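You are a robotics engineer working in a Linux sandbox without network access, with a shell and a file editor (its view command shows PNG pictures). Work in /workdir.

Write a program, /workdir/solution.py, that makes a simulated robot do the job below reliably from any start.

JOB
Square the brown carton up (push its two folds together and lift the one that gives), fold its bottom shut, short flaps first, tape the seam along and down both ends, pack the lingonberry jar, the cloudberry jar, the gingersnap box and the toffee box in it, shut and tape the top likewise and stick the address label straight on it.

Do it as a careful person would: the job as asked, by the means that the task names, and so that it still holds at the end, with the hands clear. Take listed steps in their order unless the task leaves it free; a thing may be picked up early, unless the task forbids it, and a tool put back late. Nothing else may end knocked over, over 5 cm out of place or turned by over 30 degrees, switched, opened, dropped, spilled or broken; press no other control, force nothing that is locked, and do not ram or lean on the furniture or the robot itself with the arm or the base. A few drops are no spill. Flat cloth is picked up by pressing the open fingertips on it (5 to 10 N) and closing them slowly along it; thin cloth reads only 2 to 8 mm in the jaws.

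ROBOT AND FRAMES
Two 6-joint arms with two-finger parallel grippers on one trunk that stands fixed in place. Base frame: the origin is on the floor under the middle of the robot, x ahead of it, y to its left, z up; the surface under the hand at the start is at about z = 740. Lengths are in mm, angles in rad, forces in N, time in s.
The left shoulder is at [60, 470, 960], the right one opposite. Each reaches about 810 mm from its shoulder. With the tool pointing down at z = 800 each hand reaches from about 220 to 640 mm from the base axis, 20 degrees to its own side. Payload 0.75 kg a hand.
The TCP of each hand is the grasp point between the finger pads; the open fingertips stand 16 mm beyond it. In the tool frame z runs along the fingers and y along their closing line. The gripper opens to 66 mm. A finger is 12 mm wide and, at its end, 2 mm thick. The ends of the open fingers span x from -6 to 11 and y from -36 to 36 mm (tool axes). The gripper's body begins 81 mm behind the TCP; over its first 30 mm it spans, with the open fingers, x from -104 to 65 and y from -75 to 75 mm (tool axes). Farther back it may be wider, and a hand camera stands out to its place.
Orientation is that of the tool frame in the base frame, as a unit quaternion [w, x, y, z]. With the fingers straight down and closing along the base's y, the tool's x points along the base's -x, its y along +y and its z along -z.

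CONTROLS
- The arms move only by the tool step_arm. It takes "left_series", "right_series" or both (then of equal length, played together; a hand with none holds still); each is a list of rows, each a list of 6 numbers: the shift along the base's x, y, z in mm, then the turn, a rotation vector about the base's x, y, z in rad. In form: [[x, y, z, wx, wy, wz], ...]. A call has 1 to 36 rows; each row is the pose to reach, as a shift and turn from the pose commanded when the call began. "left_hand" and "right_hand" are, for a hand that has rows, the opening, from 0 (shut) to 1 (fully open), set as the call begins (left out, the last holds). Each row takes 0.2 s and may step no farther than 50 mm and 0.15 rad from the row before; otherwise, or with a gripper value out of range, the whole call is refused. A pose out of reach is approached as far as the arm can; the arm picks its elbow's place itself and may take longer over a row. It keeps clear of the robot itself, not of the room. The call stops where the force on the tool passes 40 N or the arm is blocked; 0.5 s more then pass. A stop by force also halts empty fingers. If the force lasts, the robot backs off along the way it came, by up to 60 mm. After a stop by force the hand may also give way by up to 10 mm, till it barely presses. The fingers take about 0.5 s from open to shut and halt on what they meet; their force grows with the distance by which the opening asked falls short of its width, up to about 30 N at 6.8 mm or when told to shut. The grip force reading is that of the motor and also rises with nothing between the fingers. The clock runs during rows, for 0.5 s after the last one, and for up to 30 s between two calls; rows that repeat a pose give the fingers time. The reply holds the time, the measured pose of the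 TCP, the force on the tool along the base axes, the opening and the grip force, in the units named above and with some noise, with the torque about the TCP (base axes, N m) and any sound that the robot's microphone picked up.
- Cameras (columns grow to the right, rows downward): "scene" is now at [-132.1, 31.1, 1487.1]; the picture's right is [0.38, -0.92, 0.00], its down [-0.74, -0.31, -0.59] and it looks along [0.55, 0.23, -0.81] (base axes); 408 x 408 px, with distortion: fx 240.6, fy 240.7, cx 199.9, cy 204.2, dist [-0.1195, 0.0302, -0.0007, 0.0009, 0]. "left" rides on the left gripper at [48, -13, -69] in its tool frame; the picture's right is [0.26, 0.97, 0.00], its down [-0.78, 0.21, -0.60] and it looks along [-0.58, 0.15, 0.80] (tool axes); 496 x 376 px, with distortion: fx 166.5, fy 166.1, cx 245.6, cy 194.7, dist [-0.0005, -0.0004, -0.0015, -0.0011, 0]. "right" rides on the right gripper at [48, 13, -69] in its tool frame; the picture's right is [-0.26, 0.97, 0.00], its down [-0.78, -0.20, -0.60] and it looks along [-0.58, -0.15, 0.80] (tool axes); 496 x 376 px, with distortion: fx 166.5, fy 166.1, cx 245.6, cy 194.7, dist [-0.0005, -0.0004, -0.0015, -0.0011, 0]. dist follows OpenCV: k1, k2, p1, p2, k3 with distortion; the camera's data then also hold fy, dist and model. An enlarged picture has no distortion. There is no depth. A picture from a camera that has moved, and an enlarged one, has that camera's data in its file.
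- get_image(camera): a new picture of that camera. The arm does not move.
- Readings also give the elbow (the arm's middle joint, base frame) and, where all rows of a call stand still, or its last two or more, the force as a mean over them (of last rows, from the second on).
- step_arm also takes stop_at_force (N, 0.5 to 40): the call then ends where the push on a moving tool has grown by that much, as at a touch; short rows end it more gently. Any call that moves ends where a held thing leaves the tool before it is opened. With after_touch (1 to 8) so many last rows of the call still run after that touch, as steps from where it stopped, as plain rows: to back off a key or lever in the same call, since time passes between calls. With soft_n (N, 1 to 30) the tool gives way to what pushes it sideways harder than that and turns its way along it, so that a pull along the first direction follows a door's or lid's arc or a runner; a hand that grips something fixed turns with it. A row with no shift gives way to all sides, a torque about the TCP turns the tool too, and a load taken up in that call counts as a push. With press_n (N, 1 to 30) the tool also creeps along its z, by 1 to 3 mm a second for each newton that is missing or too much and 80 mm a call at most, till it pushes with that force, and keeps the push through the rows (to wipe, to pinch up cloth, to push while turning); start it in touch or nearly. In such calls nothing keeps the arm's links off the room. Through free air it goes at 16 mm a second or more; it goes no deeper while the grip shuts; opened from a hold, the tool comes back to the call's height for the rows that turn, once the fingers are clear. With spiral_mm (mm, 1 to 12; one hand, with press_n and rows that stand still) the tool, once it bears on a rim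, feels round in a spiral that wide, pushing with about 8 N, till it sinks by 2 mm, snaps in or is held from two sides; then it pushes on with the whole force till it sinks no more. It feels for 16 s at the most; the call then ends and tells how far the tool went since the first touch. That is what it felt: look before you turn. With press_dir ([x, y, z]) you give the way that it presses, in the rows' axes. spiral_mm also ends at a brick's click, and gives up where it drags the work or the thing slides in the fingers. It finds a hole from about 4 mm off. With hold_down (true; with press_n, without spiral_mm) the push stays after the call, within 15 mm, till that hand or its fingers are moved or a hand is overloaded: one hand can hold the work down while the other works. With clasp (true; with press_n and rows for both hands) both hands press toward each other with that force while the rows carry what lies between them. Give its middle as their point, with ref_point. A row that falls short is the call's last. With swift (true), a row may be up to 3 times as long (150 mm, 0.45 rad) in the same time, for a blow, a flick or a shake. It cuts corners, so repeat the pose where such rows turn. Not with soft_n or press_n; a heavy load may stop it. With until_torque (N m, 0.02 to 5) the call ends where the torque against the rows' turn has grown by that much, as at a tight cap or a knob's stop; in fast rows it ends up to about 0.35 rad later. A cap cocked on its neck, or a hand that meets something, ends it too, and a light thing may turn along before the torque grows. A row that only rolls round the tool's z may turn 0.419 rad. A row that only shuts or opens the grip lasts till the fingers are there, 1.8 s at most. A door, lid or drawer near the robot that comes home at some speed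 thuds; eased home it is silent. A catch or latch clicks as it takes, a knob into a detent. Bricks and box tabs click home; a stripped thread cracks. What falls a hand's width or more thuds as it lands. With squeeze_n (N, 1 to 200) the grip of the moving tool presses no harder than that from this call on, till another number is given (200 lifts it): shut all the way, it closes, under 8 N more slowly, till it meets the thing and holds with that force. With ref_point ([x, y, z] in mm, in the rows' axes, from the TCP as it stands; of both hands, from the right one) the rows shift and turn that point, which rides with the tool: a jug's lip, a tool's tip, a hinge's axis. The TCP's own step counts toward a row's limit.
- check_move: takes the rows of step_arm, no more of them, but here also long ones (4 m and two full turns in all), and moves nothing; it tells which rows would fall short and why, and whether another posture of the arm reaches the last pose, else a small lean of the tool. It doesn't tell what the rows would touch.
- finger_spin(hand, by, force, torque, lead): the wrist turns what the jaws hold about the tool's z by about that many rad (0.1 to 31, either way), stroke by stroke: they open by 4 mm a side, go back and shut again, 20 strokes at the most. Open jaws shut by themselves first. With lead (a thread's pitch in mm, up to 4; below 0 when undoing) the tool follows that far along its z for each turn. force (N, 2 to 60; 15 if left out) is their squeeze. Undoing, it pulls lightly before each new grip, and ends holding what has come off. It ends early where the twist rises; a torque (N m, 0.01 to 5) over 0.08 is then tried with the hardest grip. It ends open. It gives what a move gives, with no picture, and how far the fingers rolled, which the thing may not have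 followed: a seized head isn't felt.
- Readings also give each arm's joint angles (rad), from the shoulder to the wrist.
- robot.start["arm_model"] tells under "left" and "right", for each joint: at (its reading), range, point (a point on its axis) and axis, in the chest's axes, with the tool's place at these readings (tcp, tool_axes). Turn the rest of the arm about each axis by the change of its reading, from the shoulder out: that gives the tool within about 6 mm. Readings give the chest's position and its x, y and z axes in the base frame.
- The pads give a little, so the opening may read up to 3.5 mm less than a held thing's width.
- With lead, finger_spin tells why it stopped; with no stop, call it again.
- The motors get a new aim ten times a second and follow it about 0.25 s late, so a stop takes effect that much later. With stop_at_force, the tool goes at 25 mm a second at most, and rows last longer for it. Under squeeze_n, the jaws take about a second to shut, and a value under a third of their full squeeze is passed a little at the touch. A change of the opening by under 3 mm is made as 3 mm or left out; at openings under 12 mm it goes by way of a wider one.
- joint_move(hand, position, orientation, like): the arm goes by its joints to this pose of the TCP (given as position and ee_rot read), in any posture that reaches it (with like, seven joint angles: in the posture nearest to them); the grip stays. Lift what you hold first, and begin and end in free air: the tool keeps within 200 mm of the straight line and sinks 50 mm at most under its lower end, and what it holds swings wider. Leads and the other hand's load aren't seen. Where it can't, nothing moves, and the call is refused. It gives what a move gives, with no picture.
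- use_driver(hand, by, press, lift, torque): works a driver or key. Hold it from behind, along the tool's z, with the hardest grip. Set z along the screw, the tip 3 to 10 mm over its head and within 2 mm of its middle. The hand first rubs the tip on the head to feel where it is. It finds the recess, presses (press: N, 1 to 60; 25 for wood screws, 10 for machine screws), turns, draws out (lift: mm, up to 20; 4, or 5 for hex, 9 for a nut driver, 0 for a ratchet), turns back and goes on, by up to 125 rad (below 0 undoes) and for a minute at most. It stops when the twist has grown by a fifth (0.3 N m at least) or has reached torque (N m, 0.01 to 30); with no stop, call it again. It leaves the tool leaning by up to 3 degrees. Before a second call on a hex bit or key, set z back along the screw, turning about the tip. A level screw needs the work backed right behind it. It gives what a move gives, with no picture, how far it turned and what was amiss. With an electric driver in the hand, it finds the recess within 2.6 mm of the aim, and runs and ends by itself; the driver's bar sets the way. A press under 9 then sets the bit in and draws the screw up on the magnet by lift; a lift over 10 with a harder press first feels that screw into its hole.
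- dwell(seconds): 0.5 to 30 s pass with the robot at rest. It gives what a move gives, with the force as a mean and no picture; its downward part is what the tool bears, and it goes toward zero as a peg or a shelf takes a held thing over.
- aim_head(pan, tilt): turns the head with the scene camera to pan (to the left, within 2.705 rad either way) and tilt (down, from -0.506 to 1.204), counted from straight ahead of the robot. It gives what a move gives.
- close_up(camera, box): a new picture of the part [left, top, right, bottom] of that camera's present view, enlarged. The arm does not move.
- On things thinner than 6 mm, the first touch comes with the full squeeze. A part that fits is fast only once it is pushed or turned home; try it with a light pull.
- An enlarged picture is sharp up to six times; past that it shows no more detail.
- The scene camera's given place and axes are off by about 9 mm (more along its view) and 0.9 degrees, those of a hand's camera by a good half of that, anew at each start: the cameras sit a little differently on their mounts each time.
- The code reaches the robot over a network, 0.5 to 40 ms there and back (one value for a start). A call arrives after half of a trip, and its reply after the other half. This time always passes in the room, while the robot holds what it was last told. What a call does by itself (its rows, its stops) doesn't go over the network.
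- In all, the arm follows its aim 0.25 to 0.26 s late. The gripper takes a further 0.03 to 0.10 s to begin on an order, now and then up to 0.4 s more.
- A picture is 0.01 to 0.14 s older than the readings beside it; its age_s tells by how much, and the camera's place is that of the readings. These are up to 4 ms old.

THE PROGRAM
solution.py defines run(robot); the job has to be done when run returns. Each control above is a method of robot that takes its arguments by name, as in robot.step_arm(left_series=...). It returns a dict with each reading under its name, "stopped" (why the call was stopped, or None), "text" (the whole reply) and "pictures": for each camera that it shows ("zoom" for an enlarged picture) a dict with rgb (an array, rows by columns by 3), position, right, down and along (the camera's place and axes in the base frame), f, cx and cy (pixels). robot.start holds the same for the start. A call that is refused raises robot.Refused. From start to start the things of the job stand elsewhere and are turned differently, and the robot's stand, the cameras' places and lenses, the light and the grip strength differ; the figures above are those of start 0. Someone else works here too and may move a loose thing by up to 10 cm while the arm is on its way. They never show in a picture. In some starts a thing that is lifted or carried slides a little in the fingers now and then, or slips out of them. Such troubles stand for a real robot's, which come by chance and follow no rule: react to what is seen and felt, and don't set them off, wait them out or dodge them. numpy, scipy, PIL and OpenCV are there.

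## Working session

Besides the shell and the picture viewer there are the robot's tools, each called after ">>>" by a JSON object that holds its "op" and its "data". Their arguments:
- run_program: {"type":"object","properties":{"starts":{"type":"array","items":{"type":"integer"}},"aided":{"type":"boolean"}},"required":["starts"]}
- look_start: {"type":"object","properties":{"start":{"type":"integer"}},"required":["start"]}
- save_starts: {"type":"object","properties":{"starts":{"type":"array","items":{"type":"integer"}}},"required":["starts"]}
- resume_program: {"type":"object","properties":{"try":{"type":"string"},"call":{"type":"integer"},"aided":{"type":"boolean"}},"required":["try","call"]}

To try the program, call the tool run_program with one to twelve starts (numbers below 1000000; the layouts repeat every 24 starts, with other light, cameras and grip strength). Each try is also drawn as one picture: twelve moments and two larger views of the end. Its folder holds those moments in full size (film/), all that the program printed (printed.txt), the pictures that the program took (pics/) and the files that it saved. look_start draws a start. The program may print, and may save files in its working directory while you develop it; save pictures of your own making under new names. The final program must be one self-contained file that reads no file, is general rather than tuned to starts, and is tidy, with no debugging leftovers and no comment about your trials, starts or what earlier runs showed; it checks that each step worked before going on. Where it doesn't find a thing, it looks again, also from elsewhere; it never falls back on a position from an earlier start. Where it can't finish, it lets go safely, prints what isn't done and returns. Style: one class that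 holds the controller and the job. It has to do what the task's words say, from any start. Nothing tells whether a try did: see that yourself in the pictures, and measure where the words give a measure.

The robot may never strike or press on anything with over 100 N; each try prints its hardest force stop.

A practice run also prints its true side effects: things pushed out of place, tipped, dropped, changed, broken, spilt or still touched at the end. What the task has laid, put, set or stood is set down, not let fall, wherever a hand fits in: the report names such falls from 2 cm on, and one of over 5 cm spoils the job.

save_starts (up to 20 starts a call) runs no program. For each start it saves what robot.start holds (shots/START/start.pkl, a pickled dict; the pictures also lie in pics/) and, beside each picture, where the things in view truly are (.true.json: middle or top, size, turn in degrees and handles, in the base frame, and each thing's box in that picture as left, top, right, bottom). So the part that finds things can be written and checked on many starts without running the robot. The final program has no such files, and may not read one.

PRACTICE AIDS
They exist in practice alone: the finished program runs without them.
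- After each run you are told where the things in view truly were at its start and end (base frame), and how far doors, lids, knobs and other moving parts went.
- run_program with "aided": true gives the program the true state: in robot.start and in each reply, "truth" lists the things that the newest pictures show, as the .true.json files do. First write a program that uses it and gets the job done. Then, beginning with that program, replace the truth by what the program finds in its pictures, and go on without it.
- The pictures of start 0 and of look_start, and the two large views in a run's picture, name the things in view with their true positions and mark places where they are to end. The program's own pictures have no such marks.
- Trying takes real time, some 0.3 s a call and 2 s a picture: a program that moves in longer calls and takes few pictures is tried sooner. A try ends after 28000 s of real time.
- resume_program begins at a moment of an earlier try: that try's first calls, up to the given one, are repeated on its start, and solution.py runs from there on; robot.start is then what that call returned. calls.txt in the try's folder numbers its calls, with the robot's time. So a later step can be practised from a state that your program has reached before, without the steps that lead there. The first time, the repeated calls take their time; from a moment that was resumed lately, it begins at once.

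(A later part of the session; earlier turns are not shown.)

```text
truly, at the end (base frame, mm): brown carton middle [419.0, -102.0, 792.0], turned -54.0 degrees; lingonberry jar middle [518.0, 312.0, 773.0], turned -57.0 degrees; brown carton inside top [361.0, -144.0, 748.0], turned -54.0 degrees; cloudberry jar middle [378.0, 313.0, 773.0], turned -62.0 degrees; gingersnap box middle [210.0, 187.0, 773.0], turned -90.0 degrees; toffee box middle [413.0, -175.0, 765.0], turned -143.0 degrees; address label middle [423.0, 149.0, 815.0], turned -97.0 degrees; brown carton right top flap middle [423.0, -229.0, 875.0], turned to -1.4 degrees (shut 90.0, open 0.0); blue tape gun middle [472.0, -450.0, 769.0], turned 3.0 degrees; brown carton back top flap middle [279.0, -210.0, 857.0], turned to -67.4 degrees (shut 90.0, open 0.0); yellow t-shirt middle [557.0, -669.0, 781.0], its own corners (two of the hem, then the upper outer ends) [[561.0, -733.0, 745.0], [561.0, -680.0, 745.0], [660.0, -649.0, 745.0], [481.0, -726.0, 745.0]], the middle of its top edge [568.0, -604.0, 746.0], 18% lying open; brown carton right wall middle [422.0, -229.0, 792.0], turned to 88.0 degrees (shut 90.0, open 0.0); brown carton back wall middle [306.0, -191.0, 792.0], turned to 92.0 degrees (shut 90.0, open 0.0)
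truly, parts that move: brown carton left wall turns from 90 (shut) to 0 (open) degrees: 2 at the start, 2 to 135.1 on the way, 88 at the end; brown carton left bottom flap turns from 90 (shut) to 0 (open) degrees: 0 at the start, 0 to 154.5 on the way, 89.8 at the end; brown carton front bottom flap turns from 90 (shut) to 0 (open) degrees: 0 at the start, -1.9 to 90.5 on the way, 90.2 at the end; brown carton left top flap turns from 90 (shut) to 0 (open) degrees: 0 at the start, 0 to 0 on the way, 0 at the end; brown carton front top flap turns from 90 (shut) to 0 (open) degrees: 0 at the start, -108.5 to 3.1 on the way, -62.2 at the end; brown carton back wall turns from 90 (shut) to 0 (open) degrees: 178 at the start, 45 to 178 on the way, 92 at the end; brown carton back bottom flap turns from 90 (shut) to 0 (open) degrees: 0 at the start, -1.4 to 90.6 on the way, 90.1 at the end; brown carton back top flap turns from 90 (shut) to 0 (open) degrees: 0 at the start, -116.9 to 5 on the way, -67.4 at the end
EXC KeyError('mishaps') [('run', 2752), ('run', 2770), ('run', 2060), ('do_job', 2046), ('let_everything_go', 2728)]

start 160: the program ran to its end; ended at 1263 s after 616 calls; force stops 0; side effects: none; picture: runs/117_start160/film.png
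truly, at the start (base frame, mm): brown carton middle [347.0, -225.0, 742.0], turned -119.0 degrees; lingonberry jar middle [326.0, 111.0, 781.0], turned -89.0 degrees; brown carton inside top [308.0, -203.0, 813.0], turned -119.0 degrees; cloudberry jar middle [329.0, 1.0, 781.0], turned -89.0 degrees; gingersnap box middle [240.0, 109.0, 768.0], turned -89.0 degrees; toffee box middle [242.0, -1.0, 765.0], turned -89.0 degrees; address label middle [474.0, 16.0, 815.0], turned -78.0 degrees; preserve board middle [286.0, 55.0, 744.0], turned -89.0 degrees; label feeder middle [499.0, 21.0, 777.0], turned -78.0 degrees; brown carton back top flap middle [355.0, -389.0, 751.0], turned to 0.0 degrees (shut 90.0, open 0.0); brown carton front top flap middle [423.0, -266.0, 742.0], turned to 0.0 degrees (shut 90.0, open 0.0); brown carton left top flap middle [434.0, -238.0, 748.0], turned to 0.0 degrees (shut 90.0, open 0.0); brown carton back wall middle [279.0, -347.0, 751.0], turned to 178.0 degrees (shut 90.0, open 0.0); brown carton left wall middle [362.0, -198.0, 748.0], turned to 2.0 degrees (shut 90.0, open 0.0); brown carton back bottom flap middle [204.0, -305.0, 751.0], turned to 0.0 degrees (shut 90.0, open 0.0); brown carton left bottom flap middle [289.0, -158.0, 748.0], turned to 0.0 degrees (shut 90.0, open 0.0)
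truly, at the end (base frame, mm): brown carton middle [453.0, -122.0, 792.0], turned -66.0 degrees; cloudberry jar middle [365.0, -165.0, 776.0], turned -34.0 degrees; address label middle [353.0, -163.0, 845.0], turned -167.0 degrees; blue tape gun middle [366.0, -682.0, 769.0], turned 8.0 degrees; brown carton right top flap middle [414.0, -215.0, 839.0], turned to 89.9 degrees (shut 90.0, open 0.0); brown carton right wall middle [430.0, -247.0, 792.0], turned to 87.2 degrees (shut 90.0, open 0.0); brown carton back top flap middle [357.0, -172.0, 843.0], turned to 90.2 degrees (shut 90.0, open 0.0)
truly, parts that move: brown carton back top flap turns from 90 (shut) to 0 (open) degrees: 0 at the start, -112.7 to 90.4 on the way, 90.2 at the end; brown carton front top flap turns from 90 (shut) to 0 (open) degrees: 0 at the start, -103.2 to 90.7 on the way, 90.2 at the end; brown carton left top flap turns from 90 (shut) to 0 (open) degrees: 0 at the start, 0 to 130.5 on the way, 89.9 at the end; brown carton back wall turns from 90 (shut) to 0 (open) degrees: 178 at the start, 45 to 178 on the way, 92.8 at the end; brown carton left wall turns from 90 (shut) to 0 (open) degrees: 2 at the start, 2 to 135.1 on the way, 87.2 at the end; brown carton back bottom flap turns from 90 (shut) to 0 (open) degrees: 0 at the start, -1.5 to 90.8 on the way, 90 at the end; brown carton left bottom flap turns from 90 (shut) to 0 (open) degrees: 0 at the start, 0 to 156.2 on the way, 89.7 at the end; brown carton front bottom flap turns from 90 (shut) to 0 (open) degrees: 0 at the start, -1.5 to 90.6 on the way, 90 at the end
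END

start 161: the program ran to its end; ended at 1208 s after 615 calls; force stops 0; side effects: none; picture: runs/117_start161/film.png
truly, at the start (base frame, mm): brown carton middle [320.0, -175.0, 742.0], turned -73.0 degrees; lingonberry jar middle [326.0, 196.0, 781.0], turned -87.0 degrees; brown carton inside top [277.0, -189.0, 813.0], turned -73.0 degrees; cloudberry jar middle [331.0, 86.0, 781.0], turned -87.0 degrees; gingersnap box middle [239.0, 192.0, 768.0], turned -87.0 degrees; toffee box middle [244.0, 83.0, 765.0], turned -87.0 degrees; address label middle [446.0, 111.0, 815.0], turned -115.0 degrees; label feeder middle [470.0, 100.0, 777.0], turned -115.0 degrees; preserve board middle [286.0, 139.0, 744.0], turned -87.0 degrees; brown carton left wall middle [311.0, -147.0, 748.0], turned to 2.0 degrees (shut 90.0, open 0.0); brown carton back wall middle [361.0, -309.0, 751.0], turned to 178.0 degrees (shut 90.0, open 0.0); brown carton left top flap middle [389.0, -122.0, 748.0], turned to 0.0 degrees (shut 90.0, open 0.0); brown carton front top flap middle [402.0, -150.0, 742.0], turned to 0.0 degrees (shut 90.0, open 0.0); brown carton back top flap middle [444.0, -283.0, 751.0], turned to 0.0 degrees (shut 90.0, open 0.0); brown carton left bottom flap middle [232.0, -171.0, 748.0], turned to 0.0 degrees (shut 90.0, open 0.0); brown carton front bottom flap middle [237.0, -201.0, 742.0], turned to 0.0 degrees (shut 90.0, open 0.0)
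truly, at the end (base frame, mm): brown carton middle [419.0, -86.0, 792.0], turned -58.0 degrees; cloudberry jar middle [338.0, -142.0, 776.0], turned -133.0 degrees; address label middle [328.0, -140.0, 845.0], turned -149.0 degrees; blue tape gun middle [353.0, -564.0, 769.0], turned 19.0 degrees; brown carton right top flap middle [394.0, -183.0, 839.0], turned to 89.9 degrees (shut 90.0, open 0.0); brown carton right wall middle [414.0, -213.0, 792.0], turned to 87.8 degrees (shut 90.0, open 0.0); brown carton back top flap middle [330.0, -148.0, 843.0], turned to 90.3 degrees (shut 90.0, open 0.0)
truly, parts that move: brown carton left wall turns from 90 (shut) to 0 (open) degrees: 2 at the start, 2 to 135.1 on the way, 87.8 at the end; brown carton back wall turns from 90 (shut) to 0 (open) degrees: 178 at the start, 45 to 178 on the way, 92.2 at the end; brown carton left top flap turns from 90 (shut) to 0 (open) degrees: 0 at the start, 0 to 135.7 on the way, 89.9 at the end; brown carton front top flap turns from 90 (shut) to 0 (open) degrees: 0 at the start, -102 to 90.9 on the way, 90.2 at the end; brown carton back top flap turns from 90 (shut) to 0 (open) degrees: 0 at the start, -113.5 to 90.4 on the way, 90.3 at the end; brown carton left bottom flap turns from 90 (shut) to 0 (open) degrees: 0 at the start, 0 to 154 on the way, 89.7 at the end; brown carton front bottom flap turns from 90 (shut) to 0 (open) degrees: 0 at the start, -1.3 to 90.5 on the way, 90 at the end; brown carton back bottom flap turns from 90 (shut) to 0 (open) degrees: 0 at the start, -1.3 to 90.6 on the way, 90 at the end
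END

start 162: the program ran to its end; ended at 636 s after 309 calls; force stops 0; side effects: none; picture: runs/117_start162/film.png
truly, at the start (base frame, mm): brown carton middle [403.0, -3.0, 742.0], turned -100.0 degrees; lingonberry jar middle [371.0, 348.0, 781.0], turned -89.0 degrees; brown carton inside top [359.0, 4.0, 813.0], turned -100.0 degrees; cloudberry jar middle [373.0, 238.0, 781.0], turned -89.0 degrees; gingersnap box middle [284.0, 346.0, 768.0], turned -89.0 degrees; toffee box middle [286.0, 236.0, 765.0], turned -89.0 degrees; address label middle [515.0, 246.0, 815.0], turned -110.0 degrees; brown carton front bottom flap middle [318.0, 12.0, 742.0], turned to 0.0 degrees (shut 90.0, open 0.0); brown carton left bottom flap middle [327.0, 41.0, 748.0], turned to 0.0 degrees (shut 90.0, open 0.0); brown carton left wall middle [408.0, 27.0, 748.0], turned to 2.0 degrees (shut 90.0, open 0.0); brown carton back bottom flap middle [294.0, -126.0, 751.0], turned to 0.0 degrees (shut 90.0, open 0.0); brown carton back wall middle [379.0, -141.0, 751.0], turned to 178.0 degrees (shut 90.0, open 0.0); brown carton left top flap middle [489.0, 13.0, 748.0], turned to 0.0 degrees (shut 90.0, open 0.0); brown carton front top flap middle [488.0, -18.0, 742.0], turned to 0.0 degrees (shut 90.0, open 0.0); brown carton back top flap middle [464.0, -156.0, 751.0], turned to 0.0 degrees (shut 90.0, open 0.0); preserve board middle [330.0, 292.0, 744.0], turned -89.0 degrees
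truly, at the end (base frame, mm): brown carton middle [302.0, -130.0, 861.0], turned -48.0 degrees; lingonberry jar middle [371.0, 348.0, 781.0], turned -89.0 degrees; brown carton inside top [356.0, -82.0, 906.0], turned -48.0 degrees; cloudberry jar middle [373.0, 238.0, 781.0], turned -89.0 degrees; gingersnap box middle [284.0, 346.0, 768.0], turned -89.0 degrees; toffee box middle [286.0, 236.0, 765.0], turned -89.0 degrees; address label middle [515.0, 246.0, 815.0], turned -110.0 degrees; preserve board middle [330.0, 292.0, 744.0], turned -89.0 degrees; blue tape gun middle [482.0, -356.0, 769.0], turned 7.0 degrees; brown carton right bottom flap middle [403.0, -133.0, 905.0], turned to 94.8 degrees (shut 90.0, open 0.0); brown carton right wall middle [426.0, -161.0, 861.0], turned to 87.3 degrees (shut 90.0, open 0.0); brown carton front bottom flap middle [329.0, -106.0, 912.0], turned to 90.2 degrees (shut 90.0, open 0.0)
truly, parts that move: brown carton front bottom flap turns from 90 (shut) to 0 (open) degrees: 0 at the start, -1.4 to 90.4 on the way, 90.2 at the end; brown carton left bottom flap turns from 90 (shut) to 0 (open) degrees: 0 at the start, -1.7 to 155.3 on the way, 91.2 at the end; brown carton left wall turns from 90 (shut) to 0 (open) degrees: 2 at the start, 2 to 135.1 on the way, 87.3 at the end; brown carton back bottom flap turns from 90 (shut) to 0 (open) degrees: 0 at the start, 0 to 90.5 on the way, 90.5 at the end; brown carton back wall turns from 90 (shut) to 0 (open) degrees: 178 at the start, 45 to 178 on the way, 92.7 at the end; brown carton left top flap turns from 90 (shut) to 0 (open) degrees: 0 at the start, 0 to 0 on the way, 0 at the end; brown carton front top flap turns from 90 (shut) to 0 (open) degrees: 0 at the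 start, -1.3 to 5.7 on the way, -0.3 at the end; brown carton back top flap turns from 90 (shut) to 0 (open) degrees: 0 at the start, -0.3 to 2.6 on the way, 1.6 at the end
END

start 163: the program ran to its end; ended at 1289 s after 699 calls; force stops 0; side effects: none; picture: runs/117_start163/film.png
truly, at the start (base frame, mm): brown carton middle [380.0, 26.0, 742.0], turned -79.0 degrees; lingonberry jar middle [319.0, 361.0, 781.0], turned -88.0 degrees; brown carton inside top [336.0, 17.0, 813.0], turned -79.0 degrees; cloudberry jar middle [322.0, 251.0, 781.0], turned -88.0 degrees; gingersnap box middle [232.0, 358.0, 768.0], turned -88.0 degrees; toffee box middle [235.0, 248.0, 765.0], turned -88.0 degrees; address label middle [467.0, 262.0, 815.0], turned -111.0 degrees; brown carton left wall middle [374.0, 55.0, 748.0], turned to 2.0 degrees (shut 90.0, open 0.0); brown carton left bottom flap middle [293.0, 39.0, 748.0], turned to 0.0 degrees (shut 90.0, open 0.0); brown carton front bottom flap middle [295.0, 9.0, 742.0], turned to 0.0 degrees (shut 90.0, open 0.0); brown carton left top flap middle [455.0, 71.0, 748.0], turned to 0.0 degrees (shut 90.0, open 0.0); brown carton back wall middle [407.0, -111.0, 751.0], turned to 178.0 degrees (shut 90.0, open 0.0); brown carton front top flap middle [465.0, 43.0, 742.0], turned to 0.0 degrees (shut 90.0, open 0.0); brown carton back bottom flap middle [323.0, -128.0, 751.0], turned to 0.0 degrees (shut 90.0, open 0.0); brown carton back top flap middle [492.0, -95.0, 751.0], turned to 0.0 degrees (shut 90.0, open 0.0); label feeder middle [491.0, 252.0, 777.0], turned -111.0 degrees
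truly, at the end (base frame, mm): brown carton middle [384.0, -50.0, 792.0], turned -58.0 degrees; lingonberry jar middle [302.0, -101.0, 776.0], turned -104.0 degrees; address label middle [296.0, -99.0, 845.0], turned -152.0 degrees; blue tape gun middle [373.0, -438.0, 769.0], turned 10.0 degrees; preserve board middle [278.0, 304.0, 744.0], turned -88.0 degrees; yellow t-shirt middle [607.0, -619.0, 781.0], its own corners (two of the hem, then the upper outer ends) [[611.0, -683.0, 745.0], [611.0, -630.0, 745.0], [710.0, -599.0, 745.0], [531.0, -676.0, 745.0]], the middle of its top edge [618.0, -554.0, 746.0], 18% lying open; brown carton right top flap middle [357.0, -146.0, 839.0], turned to 89.9 degrees (shut 90.0, open 0.0)
truly, parts that move: brown carton left wall turns from 90 (shut) to 0 (open) degrees: 2 at the start, 2 to 135.1 on the way, 88.5 at the end; brown carton left bottom flap turns from 90 (shut) to 0 (open) degrees: 0 at the start, 0 to 146.8 on the way, 89.7 at the end; brown carton front bottom flap turns from 90 (shut) to 0 (open) degrees: 0 at the start, -1.6 to 90.5 on the way, 90 at the end; brown carton left top flap turns from 90 (shut) to 0 (open) degrees: 0 at the start, 0 to 134.3 on the way, 89.9 at the end; brown carton back wall turns from 90 (shut) to 0 (open) degrees: 178 at the start, 45 to 178 on the way, 91.5 at the end; brown carton front top flap turns from 90 (shut) to 0 (open) degrees: 0 at the start, -104.6 to 91 on the way, 90.2 at the end; brown carton back bottom flap turns from 90 (shut) to 0 (open) degrees: 0 at the start, -1.5 to 90.7 on the way, 90 at the end; brown carton back top flap turns from 90 (shut) to 0 (open) degrees: 0 at the start, -111.9 to 90.5 on the way, 90.3 at the end
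END

start 165: the program ran to its end; ended at 1288 s after 752 calls; force stops 0; side effects: none; picture: runs/117_start165/film.png
truly, at the start (base frame, mm): brown carton middle [487.0, -205.0, 742.0], turned -75.0 degrees; lingonberry jar middle [483.0, 163.0, 781.0], turned -97.0 degrees; brown carton inside top [444.0, -216.0, 813.0], turned -75.0 degrees; cloudberry jar middle [469.0, 54.0, 781.0], turned -97.0 degrees; gingersnap box middle [397.0, 174.0, 768.0], turned -97.0 degrees; toffee box middle [383.0, 65.0, 765.0], turned -97.0 degrees; address label middle [592.0, 36.0, 815.0], turned -81.0 degrees; brown carton left bottom flap middle [400.0, -197.0, 748.0], turned to 0.0 degrees (shut 90.0, open 0.0); brown carton front bottom flap middle [403.0, -227.0, 742.0], turned to 0.0 degrees (shut 90.0, open 0.0); preserve board middle [435.0, 114.0, 744.0], turned -97.0 degrees; brown carton left wall middle [479.0, -176.0, 748.0], turned to 2.0 degrees (shut 90.0, open 0.0); brown carton back bottom flap middle [439.0, -362.0, 751.0], turned to 0.0 degrees (shut 90.0, open 0.0); brown carton back wall middle [522.0, -340.0, 751.0], turned to 178.0 degrees (shut 90.0, open 0.0); brown carton left top flap middle [559.0, -155.0, 748.0], turned to 0.0 degrees (shut 90.0, open 0.0); brown carton front top flap middle [570.0, -183.0, 742.0], turned to 0.0 degrees (shut 90.0, open 0.0); brown carton back top flap middle [606.0, -318.0, 751.0], turned to 0.0 degrees (shut 90.0, open 0.0)
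truly, at the end (base frame, mm): brown carton middle [438.0, -97.0, 792.0], turned -52.0 degrees; cloudberry jar middle [408.0, -115.0, 777.0], turned -104.0 degrees; address label middle [592.0, 36.0, 815.0], turned -81.0 degrees; brown carton back top flap middle [347.0, -176.0, 870.0], turned to 41.2 degrees (shut 90.0, open 0.0); brown carton right top flap middle [423.0, -197.0, 840.0], turned to 88.4 degrees (shut 90.0, open 0.0); brown carton right wall middle [446.0, -224.0, 792.0], turned to 87.2 degrees (shut 90.0, open 0.0); brown carton back wall middle [329.0, -190.0, 792.0], turned to 92.8 degrees (shut 90.0, open 0.0)
truly, parts that move: brown carton left bottom flap turns from 90 (shut) to 0 (open) degrees: 0 at the start, 0 to 157.7 on the way, 89.8 at the end; brown carton front bottom flap turns from 90 (shut) to 0 (open) degrees: 0 at the start, -1.5 to 90.5 on the way, 90.1 at the end; brown carton left wall turns from 90 (shut) to 0 (open) degrees: 2 at the start, 2 to 135.1 on the way, 87.2 at the end; brown carton back bottom flap turns from 90 (shut) to 0 (open) degrees: 0 at the start, -3.4 to 90.4 on the way, 90.1 at the end; brown carton back wall turns from 90 (shut) to 0 (open) degrees: 178 at the start, 45 to 178 on the way, 92.8 at the end; brown carton left top flap turns from 90 (shut) to 0 (open) degrees: 0 at the start, 0 to 135.8 on the way, 88.5 at the end; brown carton front top flap turns from 90 (shut) to 0 (open) degrees: 0 at the start, -106.9 to 90.7 on the way, 46.8 at the end; brown carton back top flap turns from 90 (shut) to 0 (open) degrees: 0 at the start, -110.2 to 90.4 on the way, 41.2 at the end
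EXC KeyError('mishaps') [('run', 2752), ('run', 2770), ('run', 2060), ('do_job', 2046), ('let_everything_go', 2728)]

start 166: the program ran to its end; ended at 1272 s after 674 calls; force stops 0; side effects: none; picture: runs/117_start166/film.png
truly, at the start (base frame, mm): brown carton middle [380.0, -128.0, 742.0], turned -105.0 degrees; lingonberry jar middle [336.0, 235.0, 781.0], turned -76.0 degrees; brown carton inside top [337.0, -117.0, 813.0], turned -105.0 degrees; cloudberry jar middle [363.0, 128.0, 781.0], turned -76.0 degrees; gingersnap box middle [251.0, 213.0, 768.0], turned -76.0 degrees; toffee box middle [279.0, 106.0, 765.0], turned -76.0 degrees; address label middle [520.0, 124.0, 815.0], turned -119.0 degrees; brown carton left wall middle [388.0, -99.0, 748.0], turned to 2.0 degrees (shut 90.0, open 0.0); brown carton back wall middle [343.0, -263.0, 751.0], turned to 178.0 degrees (shut 90.0, open 0.0); brown carton left top flap middle [468.0, -121.0, 748.0], turned to 0.0 degrees (shut 90.0, open 0.0); brown carton front top flap middle [463.0, -151.0, 742.0], turned to 0.0 degrees (shut 90.0, open 0.0); brown carton back top flap middle [426.0, -286.0, 751.0], turned to 0.0 degrees (shut 90.0, open 0.0); brown carton left bottom flap middle [309.0, -78.0, 748.0], turned to 0.0 degrees (shut 90.0, open 0.0); brown carton front bottom flap middle [297.0, -106.0, 742.0], turned to 0.0 degrees (shut 90.0, open 0.0); brown carton back bottom flap middle [260.0, -240.0, 751.0], turned to 0.0 degrees (shut 90.0, open 0.0); preserve board middle [309.0, 171.0, 744.0], turned -76.0 degrees
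truly, at the end (base frame, mm): brown carton middle [407.0, -84.0, 792.0], turned -55.0 degrees; lingonberry jar middle [329.0, -144.0, 776.0], turned -138.0 degrees; address label middle [327.0, -134.0, 845.0], turned -145.0 degrees; blue tape gun middle [406.0, -546.0, 769.0], turned -4.0 degrees; brown carton right top flap middle [387.0, -182.0, 839.0], turned to 89.9 degrees (shut 90.0, open 0.0); brown carton right wall middle [408.0, -211.0, 792.0], turned to 88.0 degrees (shut 90.0, open 0.0); brown carton back top flap middle [321.0, -150.0, 843.0], turned to 90.2 degrees (shut 90.0, open 0.0)
truly, parts that move: brown carton left wall turns from 90 (shut) to 0 (open) degrees: 2 at the start, 2 to 135.1 on the way, 88 at the end; brown carton back wall turns from 90 (shut) to 0 (open) degrees: 178 at the start, 45 to 178 on the way, 92 at the end; brown carton left top flap turns from 90 (shut) to 0 (open) degrees: 0 at the start, 0 to 129.5 on the way, 89.9 at the end; brown carton front top flap turns from 90 (shut) to 0 (open) degrees: 0 at the start, -104.6 to 90.9 on the way, 90.2 at the end; brown carton back top flap turns from 90 (shut) to 0 (open) degrees: 0 at the start, -113.5 to 90.4 on the way, 90.2 at the end; brown carton left bottom flap turns from 90 (shut) to 0 (open) degrees: 0 at the start, 0 to 147.9 on the way, 89.7 at the end; brown carton front bottom flap turns from 90 (shut) to 0 (open) degrees: 0 at the start, -1.6 to 90.5 on the way, 90 at the end; brown carton back bottom flap turns from 90 (shut) to 0 (open) degrees: 0 at the start, -1.7 to 90.7 on the way, 90 at the end
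END

start 167: the program ran to its end; ended at 1164 s after 594 calls; force stops 0; side effects: none; picture: runs/117_start167/film.png
truly, at the start (base frame, mm): brown carton middle [467.0, -70.0, 742.0], turned -73.0 degrees; lingonberry jar middle [378.0, 345.0, 781.0], turned -89.0 degrees; brown carton inside top [424.0, -83.0, 813.0], turned -73.0 degrees; cloudberry jar middle [380.0, 235.0, 781.0], turned -89.0 degrees; gingersnap box middle [291.0, 343.0, 768.0], turned -89.0 degrees; toffee box middle [293.0, 233.0, 765.0], turned -89.0 degrees; address label middle [497.0, 199.0, 815.0], turned -103.0 degrees; brown carton left bottom flap middle [379.0, -65.0, 748.0], turned to 0.0 degrees (shut 90.0, open 0.0); brown carton front bottom flap middle [384.0, -95.0, 742.0], turned to 0.0 degrees (shut 90.0, open 0.0); brown carton left wall middle [458.0, -41.0, 748.0], turned to 2.0 degrees (shut 90.0, open 0.0); brown carton back bottom flap middle [425.0, -229.0, 751.0], turned to 0.0 degrees (shut 90.0, open 0.0); brown carton left top flap middle [537.0, -17.0, 748.0], turned to 0.0 degrees (shut 90.0, open 0.0); brown carton front top flap middle [549.0, -44.0, 742.0], turned to 0.0 degrees (shut 90.0, open 0.0); brown carton back wall middle [508.0, -203.0, 751.0], turned to 178.0 degrees (shut 90.0, open 0.0); preserve board middle [337.0, 289.0, 744.0], turned -89.0 degrees; label feeder middle [522.0, 193.0, 777.0], turned -103.0 degrees
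truly, at the end (base frame, mm): brown carton middle [395.0, -87.0, 792.0], turned -54.0 degrees; lingonberry jar middle [322.0, -144.0, 776.0], turned -103.0 degrees; address label middle [316.0, -145.0, 845.0], turned -144.0 degrees; blue tape gun middle [477.0, -396.0, 769.0], turned 5.0 degrees; preserve board middle [337.0, 289.0, 744.0], turned -89.0 degrees; brown carton right top flap middle [377.0, -186.0, 839.0], turned to 90.0 degrees (shut 90.0, open 0.0); brown carton right wall middle [399.0, -214.0, 792.0], turned to 87.2 degrees (shut 90.0, open 0.0); brown carton back top flap middle [312.0, -155.0, 843.0], turned to 90.3 degrees (shut 90.0, open 0.0)
truly, parts that move: brown carton left bottom flap turns from 90 (shut) to 0 (open) degrees: 0 at the start, 0 to 157.6 on the way, 89.7 at the end; brown carton front bottom flap turns from 90 (shut) to 0 (open) degrees: 0 at the start, -2.3 to 90.5 on the way, 90 at the end; brown carton left wall turns from 90 (shut) to 0 (open) degrees: 2 at the start, 2 to 135.1 on the way, 87.2 at the end; brown carton back bottom flap turns from 90 (shut) to 0 (open) degrees: 0 at the start, -1.9 to 90.5 on the way, 90 at the end; brown carton left top flap turns from 90 (shut) to 0 (open) degrees: 0 at the start, 0 to 135.7 on the way, 89.9 at the end; brown carton front top flap turns from 90 (shut) to 0 (open) degrees: 0 at the start, -105.4 to 90.7 on the way, 90.2 at the end; brown carton back wall turns from 90 (shut) to 0 (open) degrees: 178 at the start, 45 to 178 on the way, 92.8 at the end; brown carton back top flap turns from 90 (shut) to 0 (open) degrees: 0 at the start, -112.4 to 90.4 on the way, 90.3 at the end
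END

start 146: the program ran to its end; ended at 1179 s after 617 calls; force stops 15, the hardest at 52 N; side effects: parcel back top is still touched; parcel front top is still touched; picture: runs/117_start146/film.png
truly, at the start (base frame, mm): brown carton middle [416.0, -94.0, 742.0], turned -120.0 degrees; lingonberry jar middle [385.0, 278.0, 781.0], turned -94.0 degrees; brown carton inside top [377.0, -71.0, 813.0], turned -120.0 degrees; cloudberry jar middle [376.0, 168.0, 781.0], turned -94.0 degrees; gingersnap box middle [298.0, 285.0, 768.0], turned -94.0 degrees; toffee box middle [290.0, 175.0, 765.0], turned -94.0 degrees; address label middle [508.0, 156.0, 815.0], turned -106.0 degrees; brown carton left bottom flap middle [360.0, -26.0, 748.0], turned to 0.0 degrees (shut 90.0, open 0.0); brown carton front bottom flap middle [341.0, -50.0, 742.0], turned to 0.0 degrees (shut 90.0, open 0.0); brown carton left wall middle [431.0, -68.0, 748.0], turned to 2.0 degrees (shut 90.0, open 0.0); brown carton back bottom flap middle [270.0, -171.0, 751.0], turned to 0.0 degrees (shut 90.0, open 0.0); brown carton back wall middle [345.0, -215.0, 751.0], turned to 178.0 degrees (shut 90.0, open 0.0); brown carton left top flap middle [502.0, -110.0, 748.0], turned to 0.0 degrees (shut 90.0, open 0.0); brown carton front top flap middle [490.0, -138.0, 742.0], turned to 0.0 degrees (shut 90.0, open 0.0); preserve board middle [339.0, 227.0, 744.0], turned -94.0 degrees; brown carton back top flap middle [419.0, -258.0, 751.0], turned to 0.0 degrees (shut 90.0, open 0.0)
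truly, at the end (base frame, mm): brown carton middle [412.0, -102.0, 792.0], turned -47.0 degrees; lingonberry jar middle [333.0, -180.0, 776.0], turned -90.0 degrees; address label middle [508.0, 156.0, 815.0], turned -106.0 degrees; brown carton left top flap middle [317.0, -103.0, 839.0], turned to 90.3 degrees (shut 90.0, open 0.0); brown carton right top flap middle [405.0, -201.0, 839.0], turned to 90.2 degrees (shut 90.0, open 0.0); brown carton left wall middle [292.0, -77.0, 792.0], turned to 88.4 degrees (shut 90.0, open 0.0); brown carton right wall middle [430.0, -227.0, 792.0], turned to 88.4 degrees (shut 90.0, open 0.0); brown carton front top flap middle [386.0, -126.0, 843.0], turned to 90.3 degrees (shut 90.0, open 0.0); brown carton back top flap middle [336.0, -178.0, 843.0], turned to 90.4 degrees (shut 90.0, open 0.0); brown carton back wall middle [310.0, -202.0, 792.0], turned to 91.6 degrees (shut 90.0, open 0.0); blue tape gun middle [410.0, -445.0, 769.0], turned 7.0 degrees; preserve board middle [339.0, 227.0, 744.0], turned -94.0 degrees; label feeder middle [533.0, 149.0, 777.0], turned -106.0 degrees; parcel leaflet middle [761.0, -42.0, 873.0], turned -78.0 degrees
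truly, parts that move: brown carton left bottom flap turns from 90 (shut) to 0 (open) degrees: 0 at the start, 0 to 151.3 on the way, 89.7 at the end; brown carton front bottom flap turns from 90 (shut) to 0 (open) degrees: 0 at the start, -1.1 to 90.6 on the way, 90 at the end; brown carton left wall turns from 90 (shut) to 0 (open) degrees: 2 at the start, 2 to 135.1 on the way, 88.4 at the end; brown carton back bottom flap turns from 90 (shut) to 0 (open) degrees: 0 at the start, -1.4 to 90.7 on the way, 90 at the end; brown carton back wall turns from 90 (shut) to 0 (open) degrees: 178 at the start, 45 to 178 on the way, 91.6 at the end; brown carton left top flap turns from 90 (shut) to 0 (open) degrees: 0 at the start, 0 to 132.7 on the way, 90.3 at the end; brown carton front top flap turns from 90 (shut) to 0 (open) degrees: 0 at the start, -105.5 to 91 on the way, 90.3 at the end; brown carton back top flap turns from 90 (shut) to 0 (open) degrees: 0 at the start, -113.8 to 90.5 on the way, 90.4 at the end
EXC KeyError('mishaps') [('run', 2752), ('run', 2770), ('run', 2060), ('do_job', 2046), ('let_everything_go', 2728)]
```

```bash
cd /workdir/dev; ls; wc -l c*.py dev.py; cat lq.sh; ls ../runs | tail -15
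```

```text
007_start20.pkl
007_start8.pkl
a.txt
a_.py
b.txt
b133.pkl
c0_geom.py
c1_motion.py
c2_cal.py
c3_plan.py
c4_shape.py
c5_job.py
c6_see.py
c7_fit.py
c8_look.py
cal.py
cal125.pkl
cal8.pkl
cd1.py
cl.py
cp.py
cs.py
dev.py
drag16.pkl
drag55.pkl
ds.py
e.sh
e1.py
e10.py
e11.py
e12.py
e13.py
e14.py
e15.py
e16.py
e17.py
e18.py
e19.py
e2.py
e20.py
e21.py
e22.py
e23.py
e24.py
e25.py
e26.py
e27.py
e28.py
e29.py
e3.py
e30.py
e31.py
e32.py
e33.py
e34.py
e35.py
e36.py
e37.py
e4.py
e5.py
e7.py
e8.py
e9.py
ed.py
f1.py
f10.py
f125.pkl
f2.py
f3.py
f4.py
f5.py
f6.py
f7.py
f8.py
f9.py
final.py
fit.py
folded49.pkl
fr.py
g1.py
g2.py
g3.py
g4.py
go.sh
grip13.pkl
hold36.pkl
hover37.pkl
hs.py
im.py
lay.py
ld.py
le.py
lf.sh
lg.sh
lib.py
lp.py
lq.sh
mall.sh
mid52.pkl
mk.py
mk.sh
mm.sh
mock.py
mont.py
mshow.sh
old
old_c5.txt
p1.py
p10.py
p11.py
p125.pkl
p2.py
p3.py
p4.py
p5.py
p6.py
p7.py
p8.py
p9.py
pk.py
plot.py
pm.py
pre41.pkl
py
q1.py
q2.py
q3.py
q4.py
q5.pkl
q5.py
q6.py
q7.py
q8.py
ready49.pkl
rl.py
ro.py
s125.pkl
sf32.pkl
sf35.pkl
sn.sh
sp.py
sq.py
sq24.pkl
st.py
st137.pkl
st2.py
st3.py
st32.pkl
st4.py
st5.py
st6.py
st7.py
st8.py
sv.py
t1.py
t125.pkl
t133.pkl
t2.py
t2125.pkl
t3.py
t4.py
t80.pkl
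taped40.pkl
tools.py
top.py
top2.py
top37.pkl
tp.py
tr.py
tt.py
tv.py
v1.py
v2.py
vert13.pkl
wi.py
wp.pkl
wp.py
wt.py
x1.py
x2.py
x3.py
xv.py
y1.py
y2.py
y3.py
y4.py
y5.py
y6.py
y7.py
y8.py
   283 c0_geom.py
   214 c1_motion.py
   150 c2_cal.py
   231 c3_plan.py
   565 c4_shape.py
   622 c5_job.py
   219 c6_see.py
    87 c7_fit.py
   217 c8_look.py
    60 cal.py
     9 cd1.py
    13 cl.py
     7 cp.py
     8 cs.py
   168 dev.py
  2853 total
#!/bin/bash
# lq.sh START [N]: the log without what went well
d=$(ls -d /workdir/runs/*_start$1 | tail -1); python3 - $d/log.txt <<'PY' | tail -${2:-40} | cut -c1-${W:-170}
import sys,re
for l in open(sys.argv[1]):
    l=l.rstrip()
    m=re.search(r'(carton 450|see15 \w+|confirm \w+|grasp) (0\.\d\d)',l)
    if m and float(m[2])>0.45 and 'tilt 9' not in l.replace('tilt 90','') and not re.search(r'turn -?[12]\d',l): continue
    if re.search(r'^ties|^missing \[\]|dwell|REFUSED joint|heard: snap|^END|opened|set \w+ left.*tilt 0',l): continue
    if l.startswith('=='): print(l.split()[2][:9]+'@'+l.split()[1],end=' '); continue
    print(l)
PY
116_start157
116_start158
116_start159
117_start146
117_start151
117_start154
117_start155
117_start156
117_start160
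117_start161
117_start162
117_start163
117_start165
117_start166
117_start167
```

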